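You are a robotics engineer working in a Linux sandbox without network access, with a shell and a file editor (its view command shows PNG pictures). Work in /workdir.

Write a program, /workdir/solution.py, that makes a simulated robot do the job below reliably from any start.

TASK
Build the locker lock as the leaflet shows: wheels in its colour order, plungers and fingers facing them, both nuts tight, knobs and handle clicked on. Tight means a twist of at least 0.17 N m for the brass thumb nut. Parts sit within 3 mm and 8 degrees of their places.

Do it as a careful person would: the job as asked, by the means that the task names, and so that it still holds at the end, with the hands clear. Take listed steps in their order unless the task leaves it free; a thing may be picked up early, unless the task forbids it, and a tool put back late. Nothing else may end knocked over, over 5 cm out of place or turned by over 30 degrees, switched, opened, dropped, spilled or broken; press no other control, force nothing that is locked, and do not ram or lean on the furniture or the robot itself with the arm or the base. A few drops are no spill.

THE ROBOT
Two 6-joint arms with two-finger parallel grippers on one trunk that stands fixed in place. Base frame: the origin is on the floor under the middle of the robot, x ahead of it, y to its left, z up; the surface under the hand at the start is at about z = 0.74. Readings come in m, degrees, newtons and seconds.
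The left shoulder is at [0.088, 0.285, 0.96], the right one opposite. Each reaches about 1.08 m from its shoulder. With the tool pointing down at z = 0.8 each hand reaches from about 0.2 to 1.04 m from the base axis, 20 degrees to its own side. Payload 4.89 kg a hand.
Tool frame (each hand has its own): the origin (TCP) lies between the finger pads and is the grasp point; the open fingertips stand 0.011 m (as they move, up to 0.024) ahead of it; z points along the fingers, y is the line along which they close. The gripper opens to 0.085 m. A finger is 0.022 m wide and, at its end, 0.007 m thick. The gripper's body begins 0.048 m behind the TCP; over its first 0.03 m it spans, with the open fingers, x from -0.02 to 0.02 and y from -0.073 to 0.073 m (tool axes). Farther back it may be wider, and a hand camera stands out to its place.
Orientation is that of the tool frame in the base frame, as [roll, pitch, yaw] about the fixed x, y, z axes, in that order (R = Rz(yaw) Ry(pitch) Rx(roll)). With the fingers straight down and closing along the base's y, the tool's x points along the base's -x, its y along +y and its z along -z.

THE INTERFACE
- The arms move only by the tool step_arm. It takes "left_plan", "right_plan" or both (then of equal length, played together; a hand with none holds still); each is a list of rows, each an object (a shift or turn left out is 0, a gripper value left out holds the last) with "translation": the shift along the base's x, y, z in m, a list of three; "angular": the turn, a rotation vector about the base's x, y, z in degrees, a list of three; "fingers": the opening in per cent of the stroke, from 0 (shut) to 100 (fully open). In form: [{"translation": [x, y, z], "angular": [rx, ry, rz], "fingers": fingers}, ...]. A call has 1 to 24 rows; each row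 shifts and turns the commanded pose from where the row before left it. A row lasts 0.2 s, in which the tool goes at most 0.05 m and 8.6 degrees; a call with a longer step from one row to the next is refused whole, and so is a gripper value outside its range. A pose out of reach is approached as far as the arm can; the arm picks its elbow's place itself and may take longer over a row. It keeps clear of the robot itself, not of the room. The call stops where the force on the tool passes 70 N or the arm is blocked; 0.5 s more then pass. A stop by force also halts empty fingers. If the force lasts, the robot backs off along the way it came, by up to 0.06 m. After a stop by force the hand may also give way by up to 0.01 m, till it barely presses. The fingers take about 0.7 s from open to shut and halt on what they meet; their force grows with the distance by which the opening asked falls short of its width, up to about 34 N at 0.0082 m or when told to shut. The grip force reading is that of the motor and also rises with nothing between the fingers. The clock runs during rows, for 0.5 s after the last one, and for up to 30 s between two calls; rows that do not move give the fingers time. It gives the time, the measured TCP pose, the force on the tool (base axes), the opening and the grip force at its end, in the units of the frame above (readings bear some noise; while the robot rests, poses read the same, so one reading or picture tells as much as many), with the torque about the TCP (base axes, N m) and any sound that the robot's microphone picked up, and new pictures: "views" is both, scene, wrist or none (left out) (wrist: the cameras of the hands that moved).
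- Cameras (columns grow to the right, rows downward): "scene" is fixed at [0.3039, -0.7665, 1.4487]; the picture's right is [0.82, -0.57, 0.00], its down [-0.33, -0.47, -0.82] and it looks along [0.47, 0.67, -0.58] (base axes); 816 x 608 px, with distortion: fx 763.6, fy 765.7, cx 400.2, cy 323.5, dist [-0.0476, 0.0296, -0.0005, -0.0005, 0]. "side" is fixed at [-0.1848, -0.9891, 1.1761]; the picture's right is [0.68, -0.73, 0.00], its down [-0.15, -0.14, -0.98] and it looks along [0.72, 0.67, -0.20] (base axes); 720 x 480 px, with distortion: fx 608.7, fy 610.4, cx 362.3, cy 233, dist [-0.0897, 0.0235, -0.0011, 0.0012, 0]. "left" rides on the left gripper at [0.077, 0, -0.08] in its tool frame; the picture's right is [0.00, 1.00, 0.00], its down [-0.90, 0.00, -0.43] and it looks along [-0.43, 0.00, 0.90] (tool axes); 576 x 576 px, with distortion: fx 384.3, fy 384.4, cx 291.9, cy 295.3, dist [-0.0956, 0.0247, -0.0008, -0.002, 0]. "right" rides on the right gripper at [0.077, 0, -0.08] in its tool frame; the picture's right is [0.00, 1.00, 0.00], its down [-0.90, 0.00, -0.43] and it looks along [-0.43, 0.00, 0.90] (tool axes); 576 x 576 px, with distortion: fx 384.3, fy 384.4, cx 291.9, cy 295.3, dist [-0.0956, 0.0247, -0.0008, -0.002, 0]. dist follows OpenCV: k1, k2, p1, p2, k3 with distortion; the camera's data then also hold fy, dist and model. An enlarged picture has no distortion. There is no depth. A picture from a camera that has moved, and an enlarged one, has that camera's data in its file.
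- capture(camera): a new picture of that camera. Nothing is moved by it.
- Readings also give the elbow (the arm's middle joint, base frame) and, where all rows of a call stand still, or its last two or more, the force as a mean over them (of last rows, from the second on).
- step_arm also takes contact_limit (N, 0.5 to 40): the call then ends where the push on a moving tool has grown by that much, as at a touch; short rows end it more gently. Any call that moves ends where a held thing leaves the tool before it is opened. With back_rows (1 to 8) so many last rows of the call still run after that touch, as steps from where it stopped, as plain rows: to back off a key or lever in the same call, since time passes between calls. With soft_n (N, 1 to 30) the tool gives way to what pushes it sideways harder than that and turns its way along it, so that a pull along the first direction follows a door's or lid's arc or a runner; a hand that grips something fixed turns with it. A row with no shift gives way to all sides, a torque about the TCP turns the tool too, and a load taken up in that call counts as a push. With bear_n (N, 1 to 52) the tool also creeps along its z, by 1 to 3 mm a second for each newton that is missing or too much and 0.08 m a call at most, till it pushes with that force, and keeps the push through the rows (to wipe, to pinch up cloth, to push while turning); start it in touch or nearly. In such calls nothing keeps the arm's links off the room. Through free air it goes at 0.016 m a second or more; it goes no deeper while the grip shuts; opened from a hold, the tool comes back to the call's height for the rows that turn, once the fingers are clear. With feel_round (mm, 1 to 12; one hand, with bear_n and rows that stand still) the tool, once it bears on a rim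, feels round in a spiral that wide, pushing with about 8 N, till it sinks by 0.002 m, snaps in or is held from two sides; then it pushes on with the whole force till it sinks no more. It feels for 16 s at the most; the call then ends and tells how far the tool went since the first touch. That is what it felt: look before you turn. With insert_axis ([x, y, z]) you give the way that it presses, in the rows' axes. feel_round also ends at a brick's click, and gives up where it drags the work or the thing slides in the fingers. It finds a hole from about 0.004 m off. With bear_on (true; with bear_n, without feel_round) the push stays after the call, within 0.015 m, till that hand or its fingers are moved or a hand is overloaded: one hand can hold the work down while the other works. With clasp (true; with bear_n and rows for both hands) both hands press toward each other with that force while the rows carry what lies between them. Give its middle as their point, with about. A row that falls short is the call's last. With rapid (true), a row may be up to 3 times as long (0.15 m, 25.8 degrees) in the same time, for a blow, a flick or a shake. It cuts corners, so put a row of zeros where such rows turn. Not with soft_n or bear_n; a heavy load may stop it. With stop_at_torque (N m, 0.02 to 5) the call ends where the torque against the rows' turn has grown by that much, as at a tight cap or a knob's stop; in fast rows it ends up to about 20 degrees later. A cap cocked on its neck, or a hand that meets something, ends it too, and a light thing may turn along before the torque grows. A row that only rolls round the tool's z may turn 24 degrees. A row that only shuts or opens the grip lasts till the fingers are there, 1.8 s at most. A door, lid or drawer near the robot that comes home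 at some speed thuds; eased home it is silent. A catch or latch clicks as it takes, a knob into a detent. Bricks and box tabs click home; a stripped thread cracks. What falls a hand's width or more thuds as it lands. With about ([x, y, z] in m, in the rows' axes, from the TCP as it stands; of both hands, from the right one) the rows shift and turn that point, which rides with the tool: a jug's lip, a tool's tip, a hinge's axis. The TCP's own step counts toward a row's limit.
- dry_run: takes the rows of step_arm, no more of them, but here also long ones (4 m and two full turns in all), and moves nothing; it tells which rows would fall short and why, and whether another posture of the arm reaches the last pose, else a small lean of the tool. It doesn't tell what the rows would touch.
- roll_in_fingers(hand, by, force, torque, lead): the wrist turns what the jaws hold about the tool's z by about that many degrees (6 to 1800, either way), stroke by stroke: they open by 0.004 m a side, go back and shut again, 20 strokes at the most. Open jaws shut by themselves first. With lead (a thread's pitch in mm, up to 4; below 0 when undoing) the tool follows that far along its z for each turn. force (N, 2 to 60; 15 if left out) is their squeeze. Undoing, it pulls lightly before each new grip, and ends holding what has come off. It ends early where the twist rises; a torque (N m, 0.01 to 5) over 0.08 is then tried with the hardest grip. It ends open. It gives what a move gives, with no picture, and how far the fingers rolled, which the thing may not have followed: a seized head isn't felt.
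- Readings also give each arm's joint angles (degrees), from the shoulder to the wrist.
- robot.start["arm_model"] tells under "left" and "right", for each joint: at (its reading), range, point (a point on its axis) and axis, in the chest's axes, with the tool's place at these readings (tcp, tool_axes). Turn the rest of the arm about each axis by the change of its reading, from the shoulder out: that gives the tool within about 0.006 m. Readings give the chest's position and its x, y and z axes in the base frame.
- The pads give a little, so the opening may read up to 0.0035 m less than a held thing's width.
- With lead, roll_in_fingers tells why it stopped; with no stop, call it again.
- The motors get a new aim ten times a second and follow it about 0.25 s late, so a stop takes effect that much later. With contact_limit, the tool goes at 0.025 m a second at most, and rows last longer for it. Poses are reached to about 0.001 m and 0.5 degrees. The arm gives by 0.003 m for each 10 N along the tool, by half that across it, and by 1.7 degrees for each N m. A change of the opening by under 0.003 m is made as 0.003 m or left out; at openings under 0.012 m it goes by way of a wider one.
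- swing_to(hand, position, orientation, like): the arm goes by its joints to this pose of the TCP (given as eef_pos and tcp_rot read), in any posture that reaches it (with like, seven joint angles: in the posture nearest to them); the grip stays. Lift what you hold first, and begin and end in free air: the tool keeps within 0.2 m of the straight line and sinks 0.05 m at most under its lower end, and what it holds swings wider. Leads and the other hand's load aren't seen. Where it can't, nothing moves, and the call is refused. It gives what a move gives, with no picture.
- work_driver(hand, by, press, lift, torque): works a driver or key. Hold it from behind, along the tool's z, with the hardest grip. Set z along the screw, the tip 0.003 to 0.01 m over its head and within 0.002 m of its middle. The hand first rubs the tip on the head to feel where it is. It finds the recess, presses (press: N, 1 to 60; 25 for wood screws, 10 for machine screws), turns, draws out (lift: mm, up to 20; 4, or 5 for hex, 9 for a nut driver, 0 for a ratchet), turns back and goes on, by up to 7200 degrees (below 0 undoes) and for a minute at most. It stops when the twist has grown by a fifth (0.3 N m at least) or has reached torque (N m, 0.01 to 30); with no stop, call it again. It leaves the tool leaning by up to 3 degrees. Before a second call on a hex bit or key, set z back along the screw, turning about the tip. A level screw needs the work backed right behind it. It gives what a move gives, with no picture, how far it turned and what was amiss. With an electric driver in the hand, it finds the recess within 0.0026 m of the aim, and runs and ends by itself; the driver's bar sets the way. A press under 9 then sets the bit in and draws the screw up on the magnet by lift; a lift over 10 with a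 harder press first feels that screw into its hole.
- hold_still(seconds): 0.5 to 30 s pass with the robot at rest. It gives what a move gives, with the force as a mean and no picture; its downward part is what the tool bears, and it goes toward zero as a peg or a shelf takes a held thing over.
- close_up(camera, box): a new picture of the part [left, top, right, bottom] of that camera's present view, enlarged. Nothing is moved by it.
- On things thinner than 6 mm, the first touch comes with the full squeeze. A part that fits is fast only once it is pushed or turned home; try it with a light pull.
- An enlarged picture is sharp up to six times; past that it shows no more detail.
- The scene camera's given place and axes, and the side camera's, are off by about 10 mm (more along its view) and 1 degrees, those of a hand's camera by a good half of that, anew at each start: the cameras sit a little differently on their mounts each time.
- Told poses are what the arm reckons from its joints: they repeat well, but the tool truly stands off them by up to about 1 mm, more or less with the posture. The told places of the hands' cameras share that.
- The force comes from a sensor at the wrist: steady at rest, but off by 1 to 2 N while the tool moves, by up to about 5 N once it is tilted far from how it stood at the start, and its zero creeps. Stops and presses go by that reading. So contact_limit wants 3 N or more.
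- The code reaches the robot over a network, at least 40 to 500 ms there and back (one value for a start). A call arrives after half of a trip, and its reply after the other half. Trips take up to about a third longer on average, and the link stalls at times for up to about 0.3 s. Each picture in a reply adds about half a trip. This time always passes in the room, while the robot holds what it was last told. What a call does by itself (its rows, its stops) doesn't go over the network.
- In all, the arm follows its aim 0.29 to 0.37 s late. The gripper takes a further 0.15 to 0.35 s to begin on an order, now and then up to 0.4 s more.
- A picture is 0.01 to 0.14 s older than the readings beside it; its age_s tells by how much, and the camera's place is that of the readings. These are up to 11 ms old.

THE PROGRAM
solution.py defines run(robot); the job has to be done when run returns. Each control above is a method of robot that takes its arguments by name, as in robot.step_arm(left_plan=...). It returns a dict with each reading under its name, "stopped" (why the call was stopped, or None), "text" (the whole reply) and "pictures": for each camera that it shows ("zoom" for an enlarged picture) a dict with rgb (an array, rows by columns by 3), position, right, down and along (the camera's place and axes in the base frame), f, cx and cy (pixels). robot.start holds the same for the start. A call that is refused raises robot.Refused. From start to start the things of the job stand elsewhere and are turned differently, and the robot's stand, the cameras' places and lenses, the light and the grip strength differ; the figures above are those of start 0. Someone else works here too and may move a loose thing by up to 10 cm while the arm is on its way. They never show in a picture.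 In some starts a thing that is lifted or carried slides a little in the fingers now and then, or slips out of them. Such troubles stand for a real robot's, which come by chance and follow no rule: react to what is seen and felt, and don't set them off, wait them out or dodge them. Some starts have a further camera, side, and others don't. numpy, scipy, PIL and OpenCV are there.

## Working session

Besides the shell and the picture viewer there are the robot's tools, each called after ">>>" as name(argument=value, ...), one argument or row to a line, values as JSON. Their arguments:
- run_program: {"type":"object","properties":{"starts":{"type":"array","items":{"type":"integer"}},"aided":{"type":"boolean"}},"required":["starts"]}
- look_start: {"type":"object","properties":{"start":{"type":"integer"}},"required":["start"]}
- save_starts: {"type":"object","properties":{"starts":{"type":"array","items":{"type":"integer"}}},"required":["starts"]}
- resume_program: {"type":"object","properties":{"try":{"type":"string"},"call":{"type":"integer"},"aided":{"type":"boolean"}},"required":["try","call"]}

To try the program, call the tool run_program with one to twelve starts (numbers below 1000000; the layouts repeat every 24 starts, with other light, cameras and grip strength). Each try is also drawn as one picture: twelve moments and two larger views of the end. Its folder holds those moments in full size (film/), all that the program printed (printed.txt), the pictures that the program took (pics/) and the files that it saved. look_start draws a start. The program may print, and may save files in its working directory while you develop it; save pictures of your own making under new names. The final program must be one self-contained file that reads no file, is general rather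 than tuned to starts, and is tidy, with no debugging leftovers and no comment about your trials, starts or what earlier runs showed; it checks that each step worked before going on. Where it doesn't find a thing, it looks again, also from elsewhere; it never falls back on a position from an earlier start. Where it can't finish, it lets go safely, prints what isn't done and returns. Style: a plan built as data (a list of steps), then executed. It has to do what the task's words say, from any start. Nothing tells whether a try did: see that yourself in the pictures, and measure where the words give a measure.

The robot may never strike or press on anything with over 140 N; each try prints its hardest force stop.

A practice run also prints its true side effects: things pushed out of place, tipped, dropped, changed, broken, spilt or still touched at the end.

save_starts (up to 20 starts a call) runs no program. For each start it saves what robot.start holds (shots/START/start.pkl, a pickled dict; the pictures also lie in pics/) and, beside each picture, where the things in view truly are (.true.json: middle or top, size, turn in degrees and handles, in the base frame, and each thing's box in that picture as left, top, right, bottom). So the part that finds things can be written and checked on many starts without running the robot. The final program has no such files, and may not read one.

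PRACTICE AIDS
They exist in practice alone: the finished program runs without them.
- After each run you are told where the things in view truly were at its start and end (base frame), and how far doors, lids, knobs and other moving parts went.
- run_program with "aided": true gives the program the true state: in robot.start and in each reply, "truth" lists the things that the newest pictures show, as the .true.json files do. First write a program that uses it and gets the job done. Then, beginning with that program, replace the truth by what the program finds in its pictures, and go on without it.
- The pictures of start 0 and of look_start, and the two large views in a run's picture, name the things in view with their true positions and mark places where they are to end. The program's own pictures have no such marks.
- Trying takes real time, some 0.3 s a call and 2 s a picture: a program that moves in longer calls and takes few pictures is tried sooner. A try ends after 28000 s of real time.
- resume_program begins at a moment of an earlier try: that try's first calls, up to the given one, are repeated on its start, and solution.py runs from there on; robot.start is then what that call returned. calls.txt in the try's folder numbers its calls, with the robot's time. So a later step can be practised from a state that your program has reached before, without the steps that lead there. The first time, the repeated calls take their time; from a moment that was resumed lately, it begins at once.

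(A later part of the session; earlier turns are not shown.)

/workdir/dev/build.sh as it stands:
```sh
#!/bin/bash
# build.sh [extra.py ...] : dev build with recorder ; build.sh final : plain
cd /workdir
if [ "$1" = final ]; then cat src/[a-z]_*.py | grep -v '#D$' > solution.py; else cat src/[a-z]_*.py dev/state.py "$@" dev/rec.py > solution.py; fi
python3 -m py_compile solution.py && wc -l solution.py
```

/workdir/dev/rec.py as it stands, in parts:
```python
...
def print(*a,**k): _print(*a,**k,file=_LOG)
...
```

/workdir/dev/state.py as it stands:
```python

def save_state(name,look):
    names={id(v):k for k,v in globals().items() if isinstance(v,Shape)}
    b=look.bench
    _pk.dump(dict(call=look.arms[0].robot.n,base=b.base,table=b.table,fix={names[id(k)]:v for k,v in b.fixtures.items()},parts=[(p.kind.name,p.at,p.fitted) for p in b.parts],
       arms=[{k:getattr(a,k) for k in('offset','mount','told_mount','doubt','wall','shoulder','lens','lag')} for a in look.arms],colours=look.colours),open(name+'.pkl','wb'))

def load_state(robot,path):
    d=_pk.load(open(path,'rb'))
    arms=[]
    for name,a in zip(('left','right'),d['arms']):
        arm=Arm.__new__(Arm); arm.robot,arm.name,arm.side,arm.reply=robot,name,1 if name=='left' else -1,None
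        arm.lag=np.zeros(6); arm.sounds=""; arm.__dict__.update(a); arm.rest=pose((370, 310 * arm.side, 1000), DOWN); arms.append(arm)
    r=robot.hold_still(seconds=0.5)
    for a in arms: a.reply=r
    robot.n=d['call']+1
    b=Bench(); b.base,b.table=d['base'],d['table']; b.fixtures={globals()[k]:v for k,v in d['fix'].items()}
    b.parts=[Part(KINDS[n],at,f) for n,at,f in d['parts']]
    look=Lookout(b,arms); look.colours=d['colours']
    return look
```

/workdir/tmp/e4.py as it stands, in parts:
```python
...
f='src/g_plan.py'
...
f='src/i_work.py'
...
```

```bash
cd /workdir; dev/build.sh final; grep -n "print\|#D\|open(\|pickle\|truth" solution.py; cp solution.py tmp/final_1.py; md5sum solution.py
```

```text
2115 solution.py
2115:        print(f"Stopped because {why}. Not done: {', '.join(undone) or 'taking the hands away'}.")
cabb3a97d793cefa700b9bd9b159d3aa  solution.py
```

>>> run_program(
  starts=[144,145,146,147,148,149,150,151,152,153,154,155],
)

```text
start 144: the program ran to its end; ended at 1448 s after 591 calls; force stops 0; side effects: none; picture: runs/029_start144/film.png
truly, at the start (base frame, m): white collar middle [0.735, 0.24, 0.744], turned -50.0 degrees; red code wheel middle [0.962, 0.026, 0.755], turned -15.0 degrees; green click spring middle [0.578, 0.215, 0.749], turned -82.0 degrees; white collar middle [0.882, 0.288, 0.744], turned 13.0 degrees; yellow code wheel middle [0.932, 0.47, 0.755], turned 73.0 degrees; green click spring middle [0.678, 0.145, 0.749], turned -75.0 degrees; white collar middle [0.786, 0.337, 0.744], turned 170.0 degrees; blue code wheel middle [0.977, 0.115, 0.755], turned 93.0 degrees; green click spring middle [1.001, 0.205, 0.749], turned -115.0 degrees; brass fence bar middle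 [1.036, 0.368, 0.747], turned 110.0 degrees; steel latch cam middle [0.846, -0.479, 0.76], turned 4.0 degrees; orange spacer middle [0.669, 0.051, 0.75], turned -67.0 degrees; orange spacer middle [0.618, -0.216, 0.75], turned 5.0 degrees; teal lock cover middle [0.958, -0.205, 0.757], turned -104.0 degrees; black number knob middle [0.717, -0.023, 0.75], turned 3.0 degrees; black number knob middle [0.612, -0.09, 0.75], turned -93.0 degrees
truly, at the end (base frame, m): white collar middle [0.85, 0.128, 0.766], turned -65.0 degrees; red code wheel middle [0.85, 0.128, 0.786], turned -89.0 degrees; green click spring middle [0.881, 0.066, 0.771], turned -90.0 degrees; white collar middle [0.851, 0.066, 0.766], turned -1.0 degrees; yellow code wheel middle [0.85, 0.066, 0.786], turned -90.0 degrees; green click spring middle [0.881, 0.128, 0.771], turned -90.0 degrees; white collar middle [0.85, 0.004, 0.766], turned 154.0 degrees; blue code wheel middle [0.85, 0.004, 0.786], turned -90.0 degrees; green click spring middle [0.881, 0.003, 0.771], turned -90.0 degrees; brass fence bar middle [0.819, 0.065, 0.769], turned -90.0 degrees; steel latch cam middle [0.874, -0.062, 0.782], turned -90.0 degrees; orange spacer middle [0.85, 0.178, 0.772], turned -69.0 degrees; orange spacer middle [0.849, -0.118, 0.772], turned 20.0 degrees; teal lock cover middle [0.851, 0.03, 0.785], turned -90.0 degrees; black number knob middle [0.85, 0.128, 0.8], turned -89.0 degrees; black number knob middle [0.85, 0.004, 0.8], turned -90.0 degrees

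start 145: the program ran to its end; ended at 1219 s after 482 calls; force stops 0; side effects: none; picture: runs/029_start145/film.png
truly, at the start (base frame, m): white collar middle [0.679, 0.37, 0.744], turned 116.0 degrees; red code wheel middle [0.873, 0.439, 0.755], turned 135.0 degrees; green click spring middle [0.949, 0.121, 0.749], turned 95.0 degrees; white collar middle [0.734, 0.17, 0.744], turned -53.0 degrees; yellow code wheel middle [0.843, 0.318, 0.755], turned -159.0 degrees; green click spring middle [0.947, 0.227, 0.749], turned 42.0 degrees; white collar middle [0.707, 0.131, 0.744], turned -88.0 degrees; blue code wheel middle [0.682, 0.284, 0.755], turned 10.0 degrees; green click spring middle [0.768, 0.357, 0.749], turned 51.0 degrees; brass fence bar middle [0.992, 0.318, 0.747], turned 174.0 degrees; steel latch cam middle [0.867, -0.236, 0.76], turned 135.0 degrees; orange spacer middle [0.906, -0.165, 0.75], turned 53.0 degrees; orange spacer middle [0.648, -0.262, 0.75], turned 99.0 degrees; teal lock cover middle [0.995, -0.139, 0.757], turned -89.0 degrees; black number knob middle [0.716, 0.034, 0.75], turned -15.0 degrees; black number knob middle [0.932, -0.43, 0.75], turned -158.0 degrees
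truly, at the end (base frame, m): white collar middle [0.85, 0.004, 0.766], turned 85.0 degrees; red code wheel middle [0.85, 0.128, 0.786], turned -91.0 degrees; green click spring middle [0.881, 0.004, 0.771], turned -90.0 degrees; white collar middle [0.85, 0.128, 0.766], turned -53.0 degrees; yellow code wheel middle [0.85, 0.066, 0.786], turned -90.0 degrees; green click spring middle [0.881, 0.127, 0.771], turned -90.0 degrees; white collar middle [0.85, 0.066, 0.766], turned -89.0 degrees; blue code wheel middle [0.85, 0.004, 0.786], turned -91.0 degrees; green click spring middle [0.881, 0.066, 0.771], turned -90.0 degrees; brass fence bar middle [0.819, 0.066, 0.769], turned -90.0 degrees; steel latch cam middle [0.875, -0.062, 0.782], turned -90.0 degrees; orange spacer middle [0.85, 0.178, 0.772], turned -175.0 degrees; orange spacer middle [0.85, -0.118, 0.772], turned 114.0 degrees; teal lock cover middle [0.85, 0.03, 0.785], turned -90.0 degrees; black number knob middle [0.85, 0.128, 0.8], turned -90.0 degrees; black number knob middle [0.85, 0.004, 0.8], turned -90.0 degrees

start 146: the program ran to its end; ended at 1573 s after 545 calls; force stops 0; side effects: none; picture: runs/029_start146/film.png
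truly, at the start (base frame, m): white collar middle [0.994, 0.059, 0.744], turned 23.0 degrees; red code wheel middle [0.751, 0.295, 0.755], turned -84.0 degrees; green click spring middle [0.942, 0.426, 0.749], turned 79.0 degrees; white collar middle [1.058, 0.127, 0.744], turned 67.0 degrees; yellow code wheel middle [0.854, 0.518, 0.755], turned -18.0 degrees; green click spring middle [0.889, 0.294, 0.749], turned -60.0 degrees; white collar middle [0.869, 0.251, 0.744], turned -174.0 degrees; blue code wheel middle [1.052, 0.355, 0.755], turned 93.0 degrees; green click spring middle [0.66, 0.077, 0.749], turned -33.0 degrees; brass fence bar middle [0.953, 0.206, 0.747], turned -87.0 degrees; steel latch cam middle [0.699, -0.053, 0.76], turned 89.0 degrees; orange spacer middle [0.706, -0.432, 0.75], turned -151.0 degrees; orange spacer middle [0.844, -0.402, 0.75], turned 133.0 degrees; teal lock cover middle [0.989, -0.2, 0.757], turned -86.0 degrees; black number knob middle [0.751, -0.155, 0.75], turned -51.0 degrees; black number knob middle [0.582, -0.245, 0.75], turned 114.0 degrees
truly, at the end (base frame, m): white collar middle [0.85, 0.066, 0.766], turned 116.0 degrees; red code wheel middle [0.85, 0.128, 0.786], turned -91.0 degrees; green click spring middle [0.881, 0.004, 0.771], turned -90.0 degrees; white collar middle [0.85, 0.004, 0.766], turned -173.0 degrees; yellow code wheel middle [0.85, 0.066, 0.786], turned -91.0 degrees; green click spring middle [0.88, 0.128, 0.771], turned -90.0 degrees; white collar middle [0.85, 0.128, 0.766], turned 170.0 degrees; blue code wheel middle [0.85, 0.004, 0.786], turned -92.0 degrees; green click spring middle [0.881, 0.066, 0.771], turned -90.0 degrees; brass fence bar middle [0.819, 0.066, 0.769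], turned -90.0 degrees; steel latch cam middle [0.875, -0.062, 0.782], turned -91.0 degrees; orange spacer middle [0.85, -0.119, 0.772], turned -121.0 degrees; orange spacer middle [0.85, 0.178, 0.772], turned 40.0 degrees; teal lock cover middle [0.85, 0.03, 0.785], turned -90.0 degrees; black number knob middle [0.85, 0.128, 0.8], turned -89.0 degrees; black number knob middle [0.85, 0.066, 0.8], turned -90.0 degrees

start 147: the program ran to its end; ended at 1451 s after 504 calls; force stops 0; side effects: none; picture: runs/029_start147/film.png
truly, at the start (base frame, m): white collar middle [0.725, -0.04, 0.744], turned -174.0 degrees; red code wheel middle [0.982, 0.466, 0.755], turned 115.0 degrees; green click spring middle [0.711, 0.261, 0.749], turned -39.0 degrees; white collar middle [0.766, 0.405, 0.744], turned -178.0 degrees; yellow code wheel middle [0.892, 0.364, 0.755], turned 39.0 degrees; green click spring middle [0.983, 0.244, 0.749], turned -45.0 degrees; white collar middle [0.948, 0.565, 0.744], turned 125.0 degrees; blue code wheel middle [0.718, 0.137, 0.755], turned -108.0 degrees; green click spring middle [0.717, 0.405, 0.749], turned -122.0 degrees; brass fence bar middle [0.65, 0.579, 0.747], turned 5.0 degrees; steel latch cam middle [0.737, 0.04, 0.76], turned 6.0 degrees; orange spacer middle [0.661, -0.063, 0.75], turned -102.0 degrees; orange spacer middle [0.88, -0.105, 0.75], turned 7.0 degrees; teal lock cover middle [0.966, -0.096, 0.757], turned -96.0 degrees; black number knob middle [0.626, 0.098, 0.75], turned 143.0 degrees; black number knob middle [0.95, 0.181, 0.75], turned 96.0 degrees
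truly, at the end (base frame, m): white collar middle [0.85, 0.166, 0.766], turned -128.0 degrees; red code wheel middle [0.85, 0.227, 0.786], turned -89.0 degrees; green click spring middle [0.88, 0.227, 0.771], turned -90.0 degrees; white collar middle [0.85, 0.227, 0.766], turned 167.0 degrees; yellow code wheel middle [0.85, 0.166, 0.786], turned -90.0 degrees; green click spring middle [0.881, 0.103, 0.771], turned -90.0 degrees; white collar middle [0.85, 0.104, 0.766], turned 96.0 degrees; blue code wheel middle [0.85, 0.103, 0.786], turned -87.0 degrees; green click spring middle [0.881, 0.165, 0.771], turned -90.0 degrees; brass fence bar middle [0.819, 0.165, 0.769], turned -90.0 degrees; steel latch cam middle [0.874, 0.038, 0.782], turned -90.0 degrees; orange spacer middle [0.851, 0.278, 0.772], turned -68.0 degrees; orange spacer middle [0.849, -0.018, 0.772], turned 6.0 degrees; teal lock cover middle [0.851, 0.13, 0.785], turned -90.0 degrees; black number knob middle [0.85, 0.227, 0.8], turned -90.0 degrees; black number knob middle [0.85, 0.166, 0.8], turned -89.0 degrees

start 148: the program ran to its end; ended at 1361 s after 555 calls; force stops 0; side effects: none; picture: runs/029_start148/film.png
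truly, at the start (base frame, m): white collar middle [0.757, 0.37, 0.744], turned -34.0 degrees; red code wheel middle [1.001, 0.007, 0.755], turned 175.0 degrees; green click spring middle [0.958, 0.287, 0.749], turned -50.0 degrees; white collar middle [0.7, 0.112, 0.744], turned -158.0 degrees; yellow code wheel middle [1.037, 0.477, 0.755], turned -93.0 degrees; green click spring middle [0.905, 0.35, 0.749], turned 20.0 degrees; white collar middle [0.853, 0.491, 0.744], turned 128.0 degrees; blue code wheel middle [0.704, -0.023, 0.755], turned 59.0 degrees; green click spring middle [0.846, 0.278, 0.749], turned 55.0 degrees; brass fence bar middle [1.008, 0.25, 0.747], turned -90.0 degrees; steel latch cam middle [0.591, -0.199, 0.76], turned 106.0 degrees; orange spacer middle [0.645, 0.013, 0.75], turned -28.0 degrees; orange spacer middle [0.701, -0.146, 0.75], turned -13.0 degrees; teal lock cover middle [0.963, -0.215, 0.757], turned -95.0 degrees; black number knob middle [0.776, -0.294, 0.75], turned 82.0 degrees; black number knob middle [0.827, -0.204, 0.75], turned -168.0 degrees
truly, at the end (base frame, m): white collar middle [0.85, 0.066, 0.766], turned -49.0 degrees; red code wheel middle [0.85, 0.128, 0.786], turned -92.0 degrees; green click spring middle [0.881, 0.066, 0.771], turned -90.0 degrees; white collar middle [0.85, 0.128, 0.766], turned -158.0 degrees; yellow code wheel middle [0.85, 0.066, 0.786], turned -89.0 degrees; green click spring middle [0.881, 0.128, 0.771], turned -90.0 degrees; white collar middle [0.85, 0.004, 0.766], turned 54.0 degrees; blue code wheel middle [0.85, 0.004, 0.786], turned -89.0 degrees; green click spring middle [0.88, 0.004, 0.771], turned -90.0 degrees; brass fence bar middle [0.819, 0.066, 0.769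], turned -90.0 degrees; steel latch cam middle [0.874, -0.062, 0.782], turned -89.0 degrees; orange spacer middle [0.849, 0.178, 0.772], turned -13.0 degrees; orange spacer middle [0.85, -0.118, 0.772], turned -9.0 degrees; teal lock cover middle [0.851, 0.03, 0.785], turned -90.0 degrees; black number knob middle [0.85, 0.004, 0.8], turned -90.0 degrees; black number knob middle [0.85, 0.128, 0.8], turned -90.0 degrees

start 149: the program ran to its end; ended at 1192 s after 517 calls; force stops 0; side effects: none; picture: runs/029_start149/film.png
truly, at the start (base frame, m): white collar middle [0.851, 0.341, 0.744], turned -82.0 degrees; red code wheel middle [0.737, 0.247, 0.755], turned 169.0 degrees; green click spring middle [0.682, 0.093, 0.749], turned -55.0 degrees; white collar middle [1.042, 0.39, 0.744], turned 154.0 degrees; yellow code wheel middle [1.026, 0.495, 0.755], turned -79.0 degrees; green click spring middle [1.098, 0.337, 0.749], turned 42.0 degrees; white collar middle [0.819, 0.502, 0.744], turned 113.0 degrees; blue code wheel middle [0.75, 0.41, 0.755], turned -140.0 degrees; green click spring middle [0.736, 0.022, 0.749], turned -4.0 degrees; brass fence bar middle [0.981, 0.105, 0.747], turned -73.0 degrees; steel latch cam middle [0.682, -0.098, 0.76], turned -3.0 degrees; orange spacer middle [0.758, -0.11, 0.75], turned 0.0 degrees; orange spacer middle [0.659, -0.223, 0.75], turned 111.0 degrees; teal lock cover middle [0.984, -0.184, 0.757], turned -84.0 degrees; black number knob middle [0.69, -0.025, 0.75], turned 163.0 degrees; black number knob middle [0.69, -0.3, 0.75], turned -61.0 degrees
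truly, at the end (base frame, m): white collar middle [0.85, 0.127, 0.766], turned -96.0 degrees; red code wheel middle [0.85, 0.127, 0.786], turned -89.0 degrees; green click spring middle [0.88, 0.127, 0.771], turned -90.0 degrees; white collar middle [0.85, 0.004, 0.766], turned -115.0 degrees; yellow code wheel middle [0.85, 0.066, 0.786], turned -90.0 degrees; green click spring middle [0.881, 0.003, 0.771], turned -90.0 degrees; white collar middle [0.85, 0.065, 0.766], turned -172.0 degrees; blue code wheel middle [0.85, 0.003, 0.786], turned -92.0 degrees; green click spring middle [0.88, 0.065, 0.771], turned -90.0 degrees; brass fence bar middle [0.819, 0.065, 0.769], turned -90.0 degrees; steel latch cam middle [0.874, -0.062, 0.782], turned -90.0 degrees; orange spacer middle [0.85, 0.177, 0.772], turned 3.0 degrees; orange spacer middle [0.85, -0.119, 0.772], turned 127.0 degrees; teal lock cover middle [0.85, 0.029, 0.785], turned -90.0 degrees; black number knob middle [0.85, 0.127, 0.8], turned -90.0 degrees; black number knob middle [0.85, 0.066, 0.8], turned -90.0 degrees

start 150: the program ran to its end; ended at 1366 s after 549 calls; force stops 0; side effects: none; picture: runs/029_start150/film.png
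truly, at the start (base frame, m): white collar middle [0.987, 0.256, 0.744], turned -135.0 degrees; red code wheel middle [0.831, 0.398, 0.755], turned -177.0 degrees; green click spring middle [0.895, 0.506, 0.749], turned 44.0 degrees; white collar middle [0.707, 0.051, 0.744], turned -34.0 degrees; yellow code wheel middle [0.69, 0.412, 0.755], turned -33.0 degrees; green click spring middle [0.621, 0.118, 0.749], turned -49.0 degrees; white collar middle [0.73, 0.183, 0.744], turned 94.0 degrees; blue code wheel middle [0.85, 0.266, 0.755], turned 4.0 degrees; green click spring middle [0.787, 0.316, 0.749], turned -67.0 degrees; brass fence bar middle [1.062, 0.38, 0.747], turned 87.0 degrees; steel latch cam middle [0.625, -0.054, 0.76], turned 103.0 degrees; orange spacer middle [0.8, -0.327, 0.75], turned 89.0 degrees; orange spacer middle [0.755, -0.123, 0.75], turned -71.0 degrees; teal lock cover middle [0.985, -0.201, 0.757], turned -83.0 degrees; black number knob middle [0.88, -0.356, 0.75], turned -19.0 degrees; black number knob middle [0.625, -0.187, 0.75], turned 42.0 degrees
truly, at the end (base frame, m): white collar middle [0.85, 0.004, 0.766], turned -133.0 degrees; red code wheel middle [0.85, 0.127, 0.786], turned -90.0 degrees; green click spring middle [0.881, 0.003, 0.771], turned -91.0 degrees; white collar middle [0.85, 0.066, 0.766], turned -37.0 degrees; yellow code wheel middle [0.85, 0.066, 0.786], turned -90.0 degrees; green click spring middle [0.881, 0.066, 0.771], turned -91.0 degrees; white collar middle [0.85, 0.128, 0.766], turned 96.0 degrees; blue code wheel middle [0.85, 0.004, 0.786], turned -89.0 degrees; green click spring middle [0.881, 0.127, 0.771], turned -90.0 degrees; brass fence bar middle [0.82, 0.066, 0.769],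 turned -90.0 degrees; steel latch cam middle [0.875, -0.062, 0.782], turned -90.0 degrees; orange spacer middle [0.85, -0.119, 0.772], turned 104.0 degrees; orange spacer middle [0.85, 0.178, 0.772], turned -55.0 degrees; teal lock cover middle [0.85, 0.03, 0.785], turned -90.0 degrees; black number knob middle [0.85, 0.004, 0.8], turned -90.0 degrees; black number knob middle [0.85, 0.066, 0.8], turned -90.0 degrees

start 151: the program ran to its end; ended at 1288 s after 501 calls; force stops 0; side effects: none; picture: runs/029_start151/film.png
truly, at the start (base frame, m): white collar middle [0.639, 0.033, 0.744], turned -82.0 degrees; red code wheel middle [0.891, 0.287, 0.755], turned -7.0 degrees; green click spring middle [0.949, -0.057, 0.749], turned -151.0 degrees; white collar middle [0.744, 0.094, 0.744], turned -159.0 degrees; yellow code wheel middle [0.854, 0.458, 0.755], turned -60.0 degrees; green click spring middle [0.968, 0.353, 0.749], turned -50.0 degrees; white collar middle [0.833, 0.337, 0.744], turned -121.0 degrees; blue code wheel middle [1.018, 0.051, 0.755], turned 19.0 degrees; green click spring middle [0.973, 0.206, 0.749], turned -16.0 degrees; brass fence bar middle [0.832, 0.185, 0.747], turned -170.0 degrees; steel latch cam middle [0.915, -0.257, 0.76], turned 49.0 degrees; orange spacer middle [0.865, -0.395, 0.75], turned -55.0 degrees; orange spacer middle [0.786, -0.475, 0.75], turned 1.0 degrees; teal lock cover middle [1.005, -0.236, 0.757], turned -90.0 degrees; black number knob middle [0.665, -0.035, 0.75], turned 134.0 degrees; black number knob middle [0.885, -0.466, 0.75], turned -116.0 degrees
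truly, at the end (base frame, m): white collar middle [0.85, 0.016, 0.766], turned -98.0 degrees; red code wheel middle [0.85, 0.078, 0.786], turned -88.0 degrees; green click spring middle [0.88, 0.016, 0.771], turned -90.0 degrees; white collar middle [0.85, 0.077, 0.766], turned -161.0 degrees; yellow code wheel middle [0.85, 0.016, 0.786], turned -91.0 degrees; green click spring middle [0.881, 0.078, 0.771], turned -90.0 degrees; white collar middle [0.85, -0.046, 0.766], turned 75.0 degrees; blue code wheel middle [0.85, -0.046, 0.786], turned -90.0 degrees; green click spring middle [0.881, -0.046, 0.771], turned -90.0 degrees; brass fence bar middle [0.819, 0.015, 0.769], turned -90.0 degrees; steel latch cam middle [0.874, -0.112, 0.782], turned -90.0 degrees; orange spacer middle [0.85, 0.128, 0.772], turned -145.0 degrees; orange spacer middle [0.85, -0.168, 0.772], turned 33.0 degrees; teal lock cover middle [0.849, -0.02, 0.785], turned -90.0 degrees; black number knob middle [0.85, 0.078, 0.8], turned -90.0 degrees; black number knob middle [0.85, -0.046, 0.8], turned -90.0 degrees

start 152: the program ran to its end; ended at 1504 s after 561 calls; force stops 0; side effects: none; picture: runs/029_start152/film.png
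truly, at the start (base frame, m): white collar middle [0.645, 0.368, 0.744], turned 11.0 degrees; red code wheel middle [0.751, 0.056, 0.755], turned 18.0 degrees; green click spring middle [0.731, 0.238, 0.749], turned 83.0 degrees; white collar middle [0.834, 0.441, 0.744], turned 115.0 degrees; yellow code wheel middle [0.843, 0.286, 0.755], turned -128.0 degrees; green click spring middle [0.737, 0.18, 0.749], turned -58.0 degrees; white collar middle [0.634, 0.243, 0.744], turned -76.0 degrees; blue code wheel middle [0.991, 0.034, 0.755], turned 39.0 degrees; green click spring middle [0.596, 0.315, 0.749], turned -99.0 degrees; brass fence bar middle [0.963, 0.443, 0.747], turned -115.0 degrees; steel latch cam middle [0.571, -0.069, 0.76], turned 32.0 degrees; orange spacer middle [0.735, -0.142, 0.75], turned 23.0 degrees; orange spacer middle [0.669, -0.171, 0.75], turned -40.0 degrees; teal lock cover middle [1.002, -0.233, 0.757], turned -87.0 degrees; black number knob middle [0.765, -0.34, 0.75], turned -103.0 degrees; black number knob middle [0.949, -0.489, 0.75], turned 67.0 degrees
truly, at the end (base frame, m): white collar middle [0.85, 0.066, 0.766], turned -19.0 degrees; red code wheel middle [0.85, 0.128, 0.786], turned -87.0 degrees; green click spring middle [0.881, 0.004, 0.771], turned -90.0 degrees; white collar middle [0.85, 0.004, 0.766], turned 37.0 degrees; yellow code wheel middle [0.85, 0.066, 0.786], turned -90.0 degrees; green click spring middle [0.88, 0.128, 0.771], turned -90.0 degrees; white collar middle [0.85, 0.128, 0.766], turned -81.0 degrees; blue code wheel middle [0.85, 0.004, 0.786], turned -87.0 degrees; green click spring middle [0.881, 0.066, 0.771], turned -90.0 degrees; brass fence bar middle [0.82, 0.066, 0.769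], turned -90.0 degrees; steel latch cam middle [0.874, -0.062, 0.782], turned -90.0 degrees; orange spacer middle [0.85, 0.178, 0.772], turned 41.0 degrees; orange spacer middle [0.85, -0.118, 0.772], turned -41.0 degrees; teal lock cover middle [0.85, 0.03, 0.785], turned -90.0 degrees; black number knob middle [0.85, 0.066, 0.8], turned -90.0 degrees; black number knob middle [0.85, 0.004, 0.8], turned -90.0 degrees

start 153: the program ran to its end; ended at 1305 s after 488 calls; force stops 0; side effects: none; picture: runs/029_start153/film.png
truly, at the start (base frame, m): white collar middle [0.955, 0.427, 0.744], turned -77.0 degrees; red code wheel middle [0.915, 0.278, 0.755], turned -37.0 degrees; green click spring middle [1.001, 0.183, 0.749], turned -15.0 degrees; white collar middle [0.935, 0.494, 0.744], turned 113.0 degrees; yellow code wheel middle [0.653, 0.279, 0.755], turned 125.0 degrees; green click spring middle [0.731, 0.069, 0.749], turned 103.0 degrees; white collar middle [0.966, 0.119, 0.744], turned -77.0 degrees; blue code wheel middle [0.739, 0.236, 0.755], turned -138.0 degrees; green click spring middle [0.587, 0.195, 0.749], turned 21.0 degrees; brass fence bar middle [1.117, 0.313, 0.747], turned 176.0 degrees; steel latch cam middle [1.001, 0.061, 0.76], turned -109.0 degrees; orange spacer middle [0.699, -0.229, 0.75], turned 91.0 degrees; orange spacer middle [0.729, -0.451, 0.75], turned 75.0 degrees; teal lock cover middle [0.997, -0.169, 0.757], turned -84.0 degrees; black number knob middle [0.741, -0.058, 0.75], turned -62.0 degrees; black number knob middle [0.737, 0.141, 0.75], turned -139.0 degrees
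truly, at the end (base frame, m): white collar middle [0.85, 0.128, 0.766], turned -108.0 degrees; red code wheel middle [0.85, 0.128, 0.786], turned -89.0 degrees; green click spring middle [0.881, 0.004, 0.771], turned -90.0 degrees; white collar middle [0.851, 0.004, 0.766], turned 8.0 degrees; yellow code wheel middle [0.85, 0.066, 0.786], turned -90.0 degrees; green click spring middle [0.88, 0.128, 0.771], turned -90.0 degrees; white collar middle [0.85, 0.066, 0.766], turned 177.0 degrees; blue code wheel middle [0.85, 0.004, 0.786], turned -89.0 degrees; green click spring middle [0.881, 0.066, 0.771], turned -90.0 degrees; brass fence bar middle [0.82, 0.066, 0.769], turned -90.0 degrees; steel latch cam middle [0.874, -0.062, 0.782], turned -90.0 degrees; orange spacer middle [0.85, 0.178, 0.772], turned 104.0 degrees; orange spacer middle [0.85, -0.118, 0.772], turned 105.0 degrees; teal lock cover middle [0.851, 0.03, 0.785], turned -90.0 degrees; black number knob middle [0.85, 0.066, 0.8], turned -90.0 degrees; black number knob middle [0.85, 0.128, 0.8], turned -90.0 degrees

start 154: the program ran to its end; ended at 1267 s after 502 calls; force stops 0; side effects: none; picture: runs/029_start154/film.png
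truly, at the start (base frame, m): white collar middle [0.807, 0.402, 0.744], turned 176.0 degrees; red code wheel middle [0.771, 0.484, 0.755], turned -46.0 degrees; green click spring middle [0.961, 0.115, 0.749], turned -156.0 degrees; white collar middle [0.617, 0.054, 0.744], turned 96.0 degrees; yellow code wheel middle [0.749, 0.316, 0.755], turned -91.0 degrees; green click spring middle [0.931, 0.285, 0.749], turned 60.0 degrees; white collar middle [0.727, 0.127, 0.744], turned 105.0 degrees; blue code wheel middle [0.813, 0.257, 0.755], turned -73.0 degrees; green click spring middle [0.658, 0.224, 0.749], turned -16.0 degrees; brass fence bar middle [1.098, 0.389, 0.747], turned -74.0 degrees; steel latch cam middle [0.814, -0.372, 0.76], turned -178.0 degrees; orange spacer middle [0.732, -0.161, 0.75], turned 47.0 degrees; orange spacer middle [0.673, -0.115, 0.75], turned 176.0 degrees; teal lock cover middle [0.996, -0.113, 0.757], turned -93.0 degrees; black number knob middle [0.974, -0.4, 0.75], turned -159.0 degrees; black number knob middle [0.739, -0.008, 0.75], turned -21.0 degrees
truly, at the end (base frame, m): white collar middle [0.85, 0.004, 0.766], turned 142.0 degrees; red code wheel middle [0.85, 0.128, 0.786], turned -90.0 degrees; green click spring middle [0.88, 0.003, 0.771], turned -89.0 degrees; white collar middle [0.85, 0.066, 0.766], turned 97.0 degrees; yellow code wheel middle [0.85, 0.065, 0.786], turned -91.0 degrees; green click spring middle [0.88, 0.066, 0.771], turned -90.0 degrees; white collar middle [0.85, 0.128, 0.766], turned 104.0 degrees; blue code wheel middle [0.85, 0.004, 0.786], turned -89.0 degrees; green click spring middle [0.88, 0.128, 0.771], turned -90.0 degrees; brass fence bar middle [0.819, 0.066, 0.769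], turned -90.0 degrees; steel latch cam middle [0.874, -0.062, 0.782], turned -90.0 degrees; orange spacer middle [0.85, -0.118, 0.772], turned 65.0 degrees; orange spacer middle [0.849, 0.178, 0.772], turned -173.0 degrees; teal lock cover middle [0.85, 0.029, 0.785], turned -90.0 degrees; black number knob middle [0.85, 0.004, 0.8], turned -89.0 degrees; black number knob middle [0.85, 0.128, 0.8], turned -90.0 degrees

start 155: the program ran to its end; ended at 1432 s after 486 calls; force stops 0; side effects: none; picture: runs/029_start155/film.png
truly, at the start (base frame, m): white collar middle [1.012, 0.393, 0.744], turned 82.0 degrees; red code wheel middle [0.935, 0.336, 0.755], turned -68.0 degrees; green click spring middle [0.784, 0.582, 0.749], turned -53.0 degrees; white collar middle [0.671, 0.257, 0.744], turned 55.0 degrees; yellow code wheel middle [0.577, 0.331, 0.755], turned 78.0 degrees; green click spring middle [1.055, 0.144, 0.749], turned -78.0 degrees; white collar middle [0.816, 0.354, 0.744], turned 99.0 degrees; blue code wheel middle [0.968, 0.119, 0.755], turned -136.0 degrees; green click spring middle [0.757, 0.352, 0.749], turned -21.0 degrees; brass fence bar middle [0.939, 0.523, 0.747], turned -99.0 degrees; steel latch cam middle [0.886, -0.185, 0.76], turned -32.0 degrees; orange spacer middle [0.931, -0.305, 0.75], turned -33.0 degrees; orange spacer middle [0.838, -0.288, 0.75], turned 46.0 degrees; teal lock cover middle [0.98, -0.102, 0.757], turned -87.0 degrees; black number knob middle [0.788, -0.176, 0.75], turned 10.0 degrees; black number knob middle [0.888, -0.084, 0.75], turned 25.0 degrees
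truly, at the end (base frame, m): white collar middle [0.85, 0.104, 0.766], turned -52.0 degrees; red code wheel middle [0.85, 0.228, 0.786], turned -90.0 degrees; green click spring middle [0.88, 0.166, 0.771], turned -90.0 degrees; white collar middle [0.85, 0.166, 0.766], turned 40.0 degrees; yellow code wheel middle [0.85, 0.166, 0.786], turned -91.0 degrees; green click spring middle [0.88, 0.104, 0.771], turned -90.0 degrees; white collar middle [0.85, 0.228, 0.766], turned 100.0 degrees; blue code wheel middle [0.85, 0.104, 0.786], turned -89.0 degrees; green click spring middle [0.88, 0.228, 0.771], turned -90.0 degrees; brass fence bar middle [0.82, 0.166, 0.769], turned -90.0 degrees; steel latch cam middle [0.874, 0.038, 0.782], turned -90.0 degrees; orange spacer middle [0.85, -0.018, 0.772], turned -17.0 degrees; orange spacer middle [0.849, 0.278, 0.772], turned -44.0 degrees; teal lock cover middle [0.85, 0.13, 0.785], turned -90.0 degrees; black number knob middle [0.85, 0.166, 0.8], turned -90.0 degrees; black number knob middle [0.85, 0.104, 0.8], turned -90.0 degrees
```

```bash
cd /workdir; ls runs/029_start144 runs/029_start144/film; ls runs/029_start144/pics | tail -8; for s in $(seq 144 155); do d=runs/029_start$s; echo "== $s printed: $(wc -c < $d/printed.txt)"; done; cat runs/029_start*/calls.txt | sed -E 's/^[0-9]+ [0-9.]+ s //; s/[0-9.]+/N/g' | cut -c1-200 | sort | uniq -c | sort -rn | head -20
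```

```text
runs/029_start144:
calls.txt
film
film.png
pics
printed.txt
solution.py

runs/029_start144/film:
00_0s.png
01_47s.png
02_93s.png
03_158s.png
04_229s.png
05_334s.png
06_470s.png
07_654s.png
08_862s.png
09_1092s.png
10_1301s.png
11_1448s.png
643_zoom.json
643_zoom.png
644_zoom.json
644_zoom.png
645_zoom.json
645_zoom.png
646_zoom.json
646_zoom.png
== 144 printed: 0
== 145 printed: 0
== 146 printed: 0
== 147 printed: 0
== 148 printed: 0
== 149 printed: 0
== 150 printed: 0
== 151 printed: 0
== 152 printed: 0
== 153 printed: 0
== 154 printed: 0
== 155 printed: 0
   3841 step_arm
   2368 close_up
     72 roll_in_fingers
```

```bash
cd /workdir; for s in $(seq 144 155); do d=runs/029_start$s; echo "$s rolls: $(awk '/roll_in/{printf "%s(%.0fs) ", $1, $2-t} {t=$2}' $d/calls.txt)"; done; for s in 132 133 134; do grep roll_in runs/027_start$s/log.txt | sed -E 's/.*t=([0-9.]+).* w[0-9./]+ /\1 /' | cut -c1-220; done; ls runs/029_start144/pics | sed -E 's/^[0-9]+_//' | sort | uniq -c; python3 -c "
from PIL import Image; print(Image.open('runs/029_start144/film.png').size)"
```

```text
144 rolls: 473(64s) 475(62s) 477(37s) 495(65s) 497(64s) 499(38s) 
145 rolls: 344(66s) 346(62s) 350(34s) 368(63s) 370(62s) 374(34s) 
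146 rolls: 409(64s) 411(64s) 413(37s) 447(64s) 449(64s) 451(35s) 
147 rolls: 342(66s) 344(64s) 346(36s) 364(66s) 366(65s) 368(36s) 
148 rolls: 415(65s) 417(64s) 419(37s) 453(63s) 455(62s) 457(35s) 
149 rolls: 366(63s) 368(62s) 370(33s) 388(63s) 390(61s) 392(34s) 
150 rolls: 397(64s) 399(62s) 401(35s) 419(64s) 421(61s) 423(35s) 
151 rolls: 380(66s) 382(63s) 384(35s) 403(67s) 405(65s) 407(37s) 
152 rolls: 405(64s) 407(63s) 409(37s) 428(64s) 430(62s) 432(35s) 
153 rolls: 371(65s) 373(63s) 375(37s) 393(66s) 395(63s) 397(35s) 
154 rolls: 381(64s) 383(62s) 385(36s) 403(63s) 405(62s) 407(34s) 
155 rolls: 364(64s) 366(63s) 368(36s) 386(66s) 388(63s) 390(48s) 
827.6 fingers rolled: 1060.0 | strokes: 7
893.0 fingers rolled: 900.0 | strokes: 6
932.5 fingers rolled: 252.0 | strokes: 4 | stopped: the twist at the wrist rose to the torque asked for
1033.3 fingers rolled: 1050.0 | strokes: 7
1096.3 fingers rolled: 900.0 | strokes: 6
1133.4 fingers rolled: 252.0 | strokes: 4 | stopped: the twist at the wrist rose to the torque asked for
905.8 fingers rolled: 1050.0 | strokes: 7
968.0 fingers rolled: 900.0 | strokes: 6
1002.4 fingers rolled: 203.0 | strokes: 4 | stopped: the twist at the wrist rose to the torque asked for
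1096.8 fingers rolled: 1060.0 | strokes: 7
1159.0 fingers rolled: 900.0 | strokes: 6
1193.8 fingers rolled: 203.0 | strokes: 4 | stopped: the twist at the wrist rose to the torque asked for
693.2 fingers rolled: 1040.0 | strokes: 7
755.9 fingers rolled: 900.0 | strokes: 6
792.7 fingers rolled: 255.0 | strokes: 4 | stopped: the twist at the wrist rose to the torque asked for
886.1 fingers rolled: 1050.0 | strokes: 7
947.7 fingers rolled: 900.0 | strokes: 6
982.1 fingers rolled: 228.0 | strokes: 4 | stopped: the twist at the wrist rose to the torque asked for
      1 left.json
      1 left.png
      1 right.json
      1 right.png
      1 scene.json
      1 scene.png
      1 side.json
      1 side.png
    217 zoom.json
    217 zoom.png
(1280, 1000)
```

View /workdir/runs/029_start144/film.png

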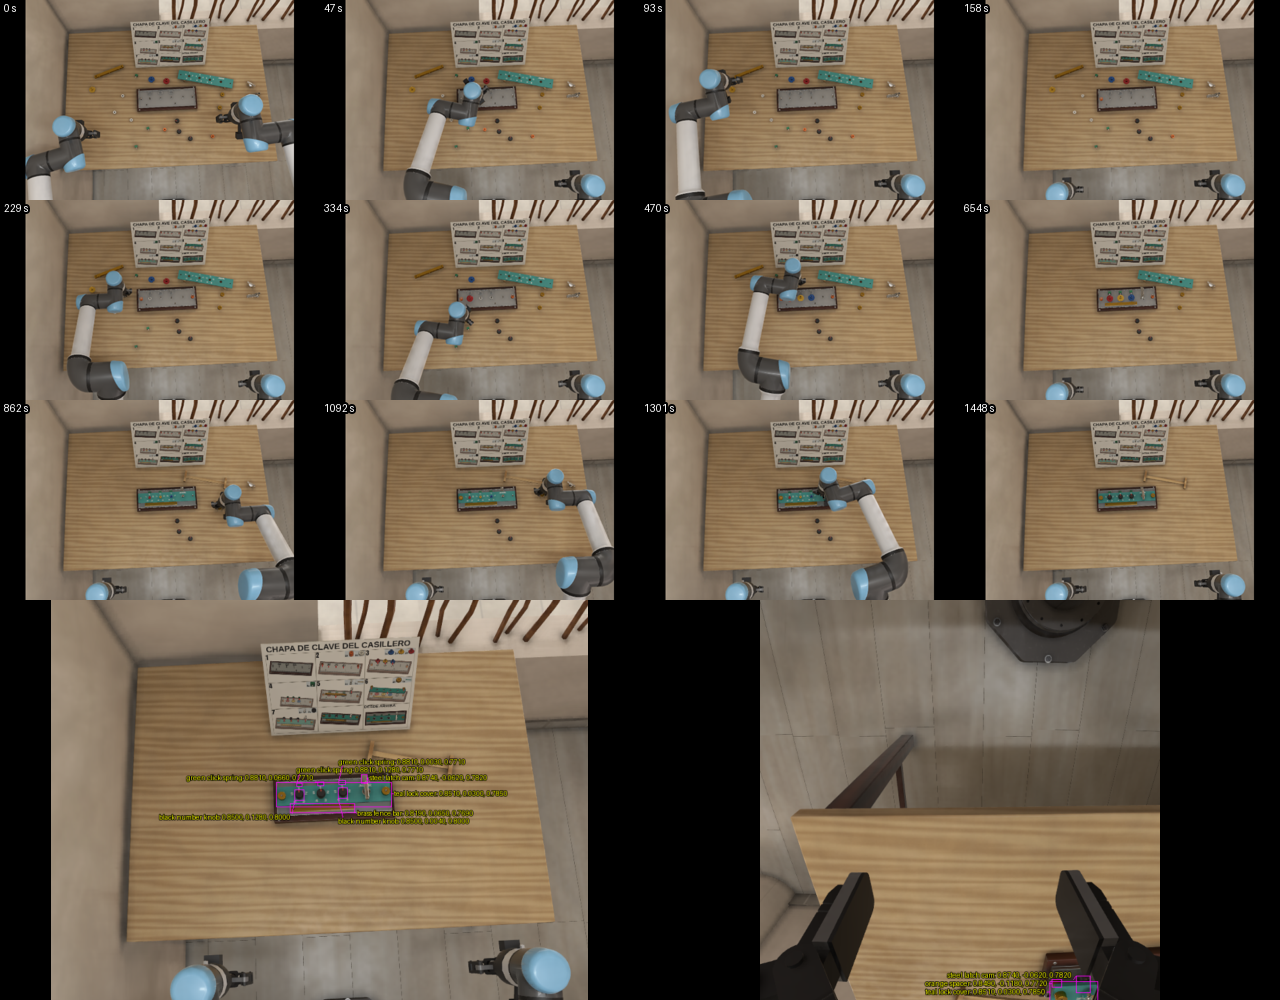

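```bash
cd /workdir; cat > dev/ends.py <<'E'
import sys,glob,json,cv2,numpy as np
ims=[]
for d in sorted(glob.glob('/workdir/runs/%s_start*'%sys.argv[1])):
    fs=sorted(glob.glob(d+'/pics/*_zoom.json'),key=lambda f:int(f.split('/')[-1].split('_')[0]))
    wide=[f for f in fs if json.load(open(f))['f']<600][-1]
    im=cv2.imread(wide[:-5]+'.png'); im=cv2.resize(im,(480,480),interpolation=cv2.INTER_AREA)
    cv2.putText(im,d.split('start')[1]+' '+wide.split('/')[-1][:3],(4,18),0,0.6,(0,255,0),2); ims.append(im)
while len(ims)%4: ims.append(ims[0]*0)
cv2.imwrite('/workdir/tmp/m1.png',np.vstack([np.hstack(ims[i:i+4]) for i in range(0,len(ims),4)]))
E
python3 dev/ends.py 029
```

```text
(no output)
```

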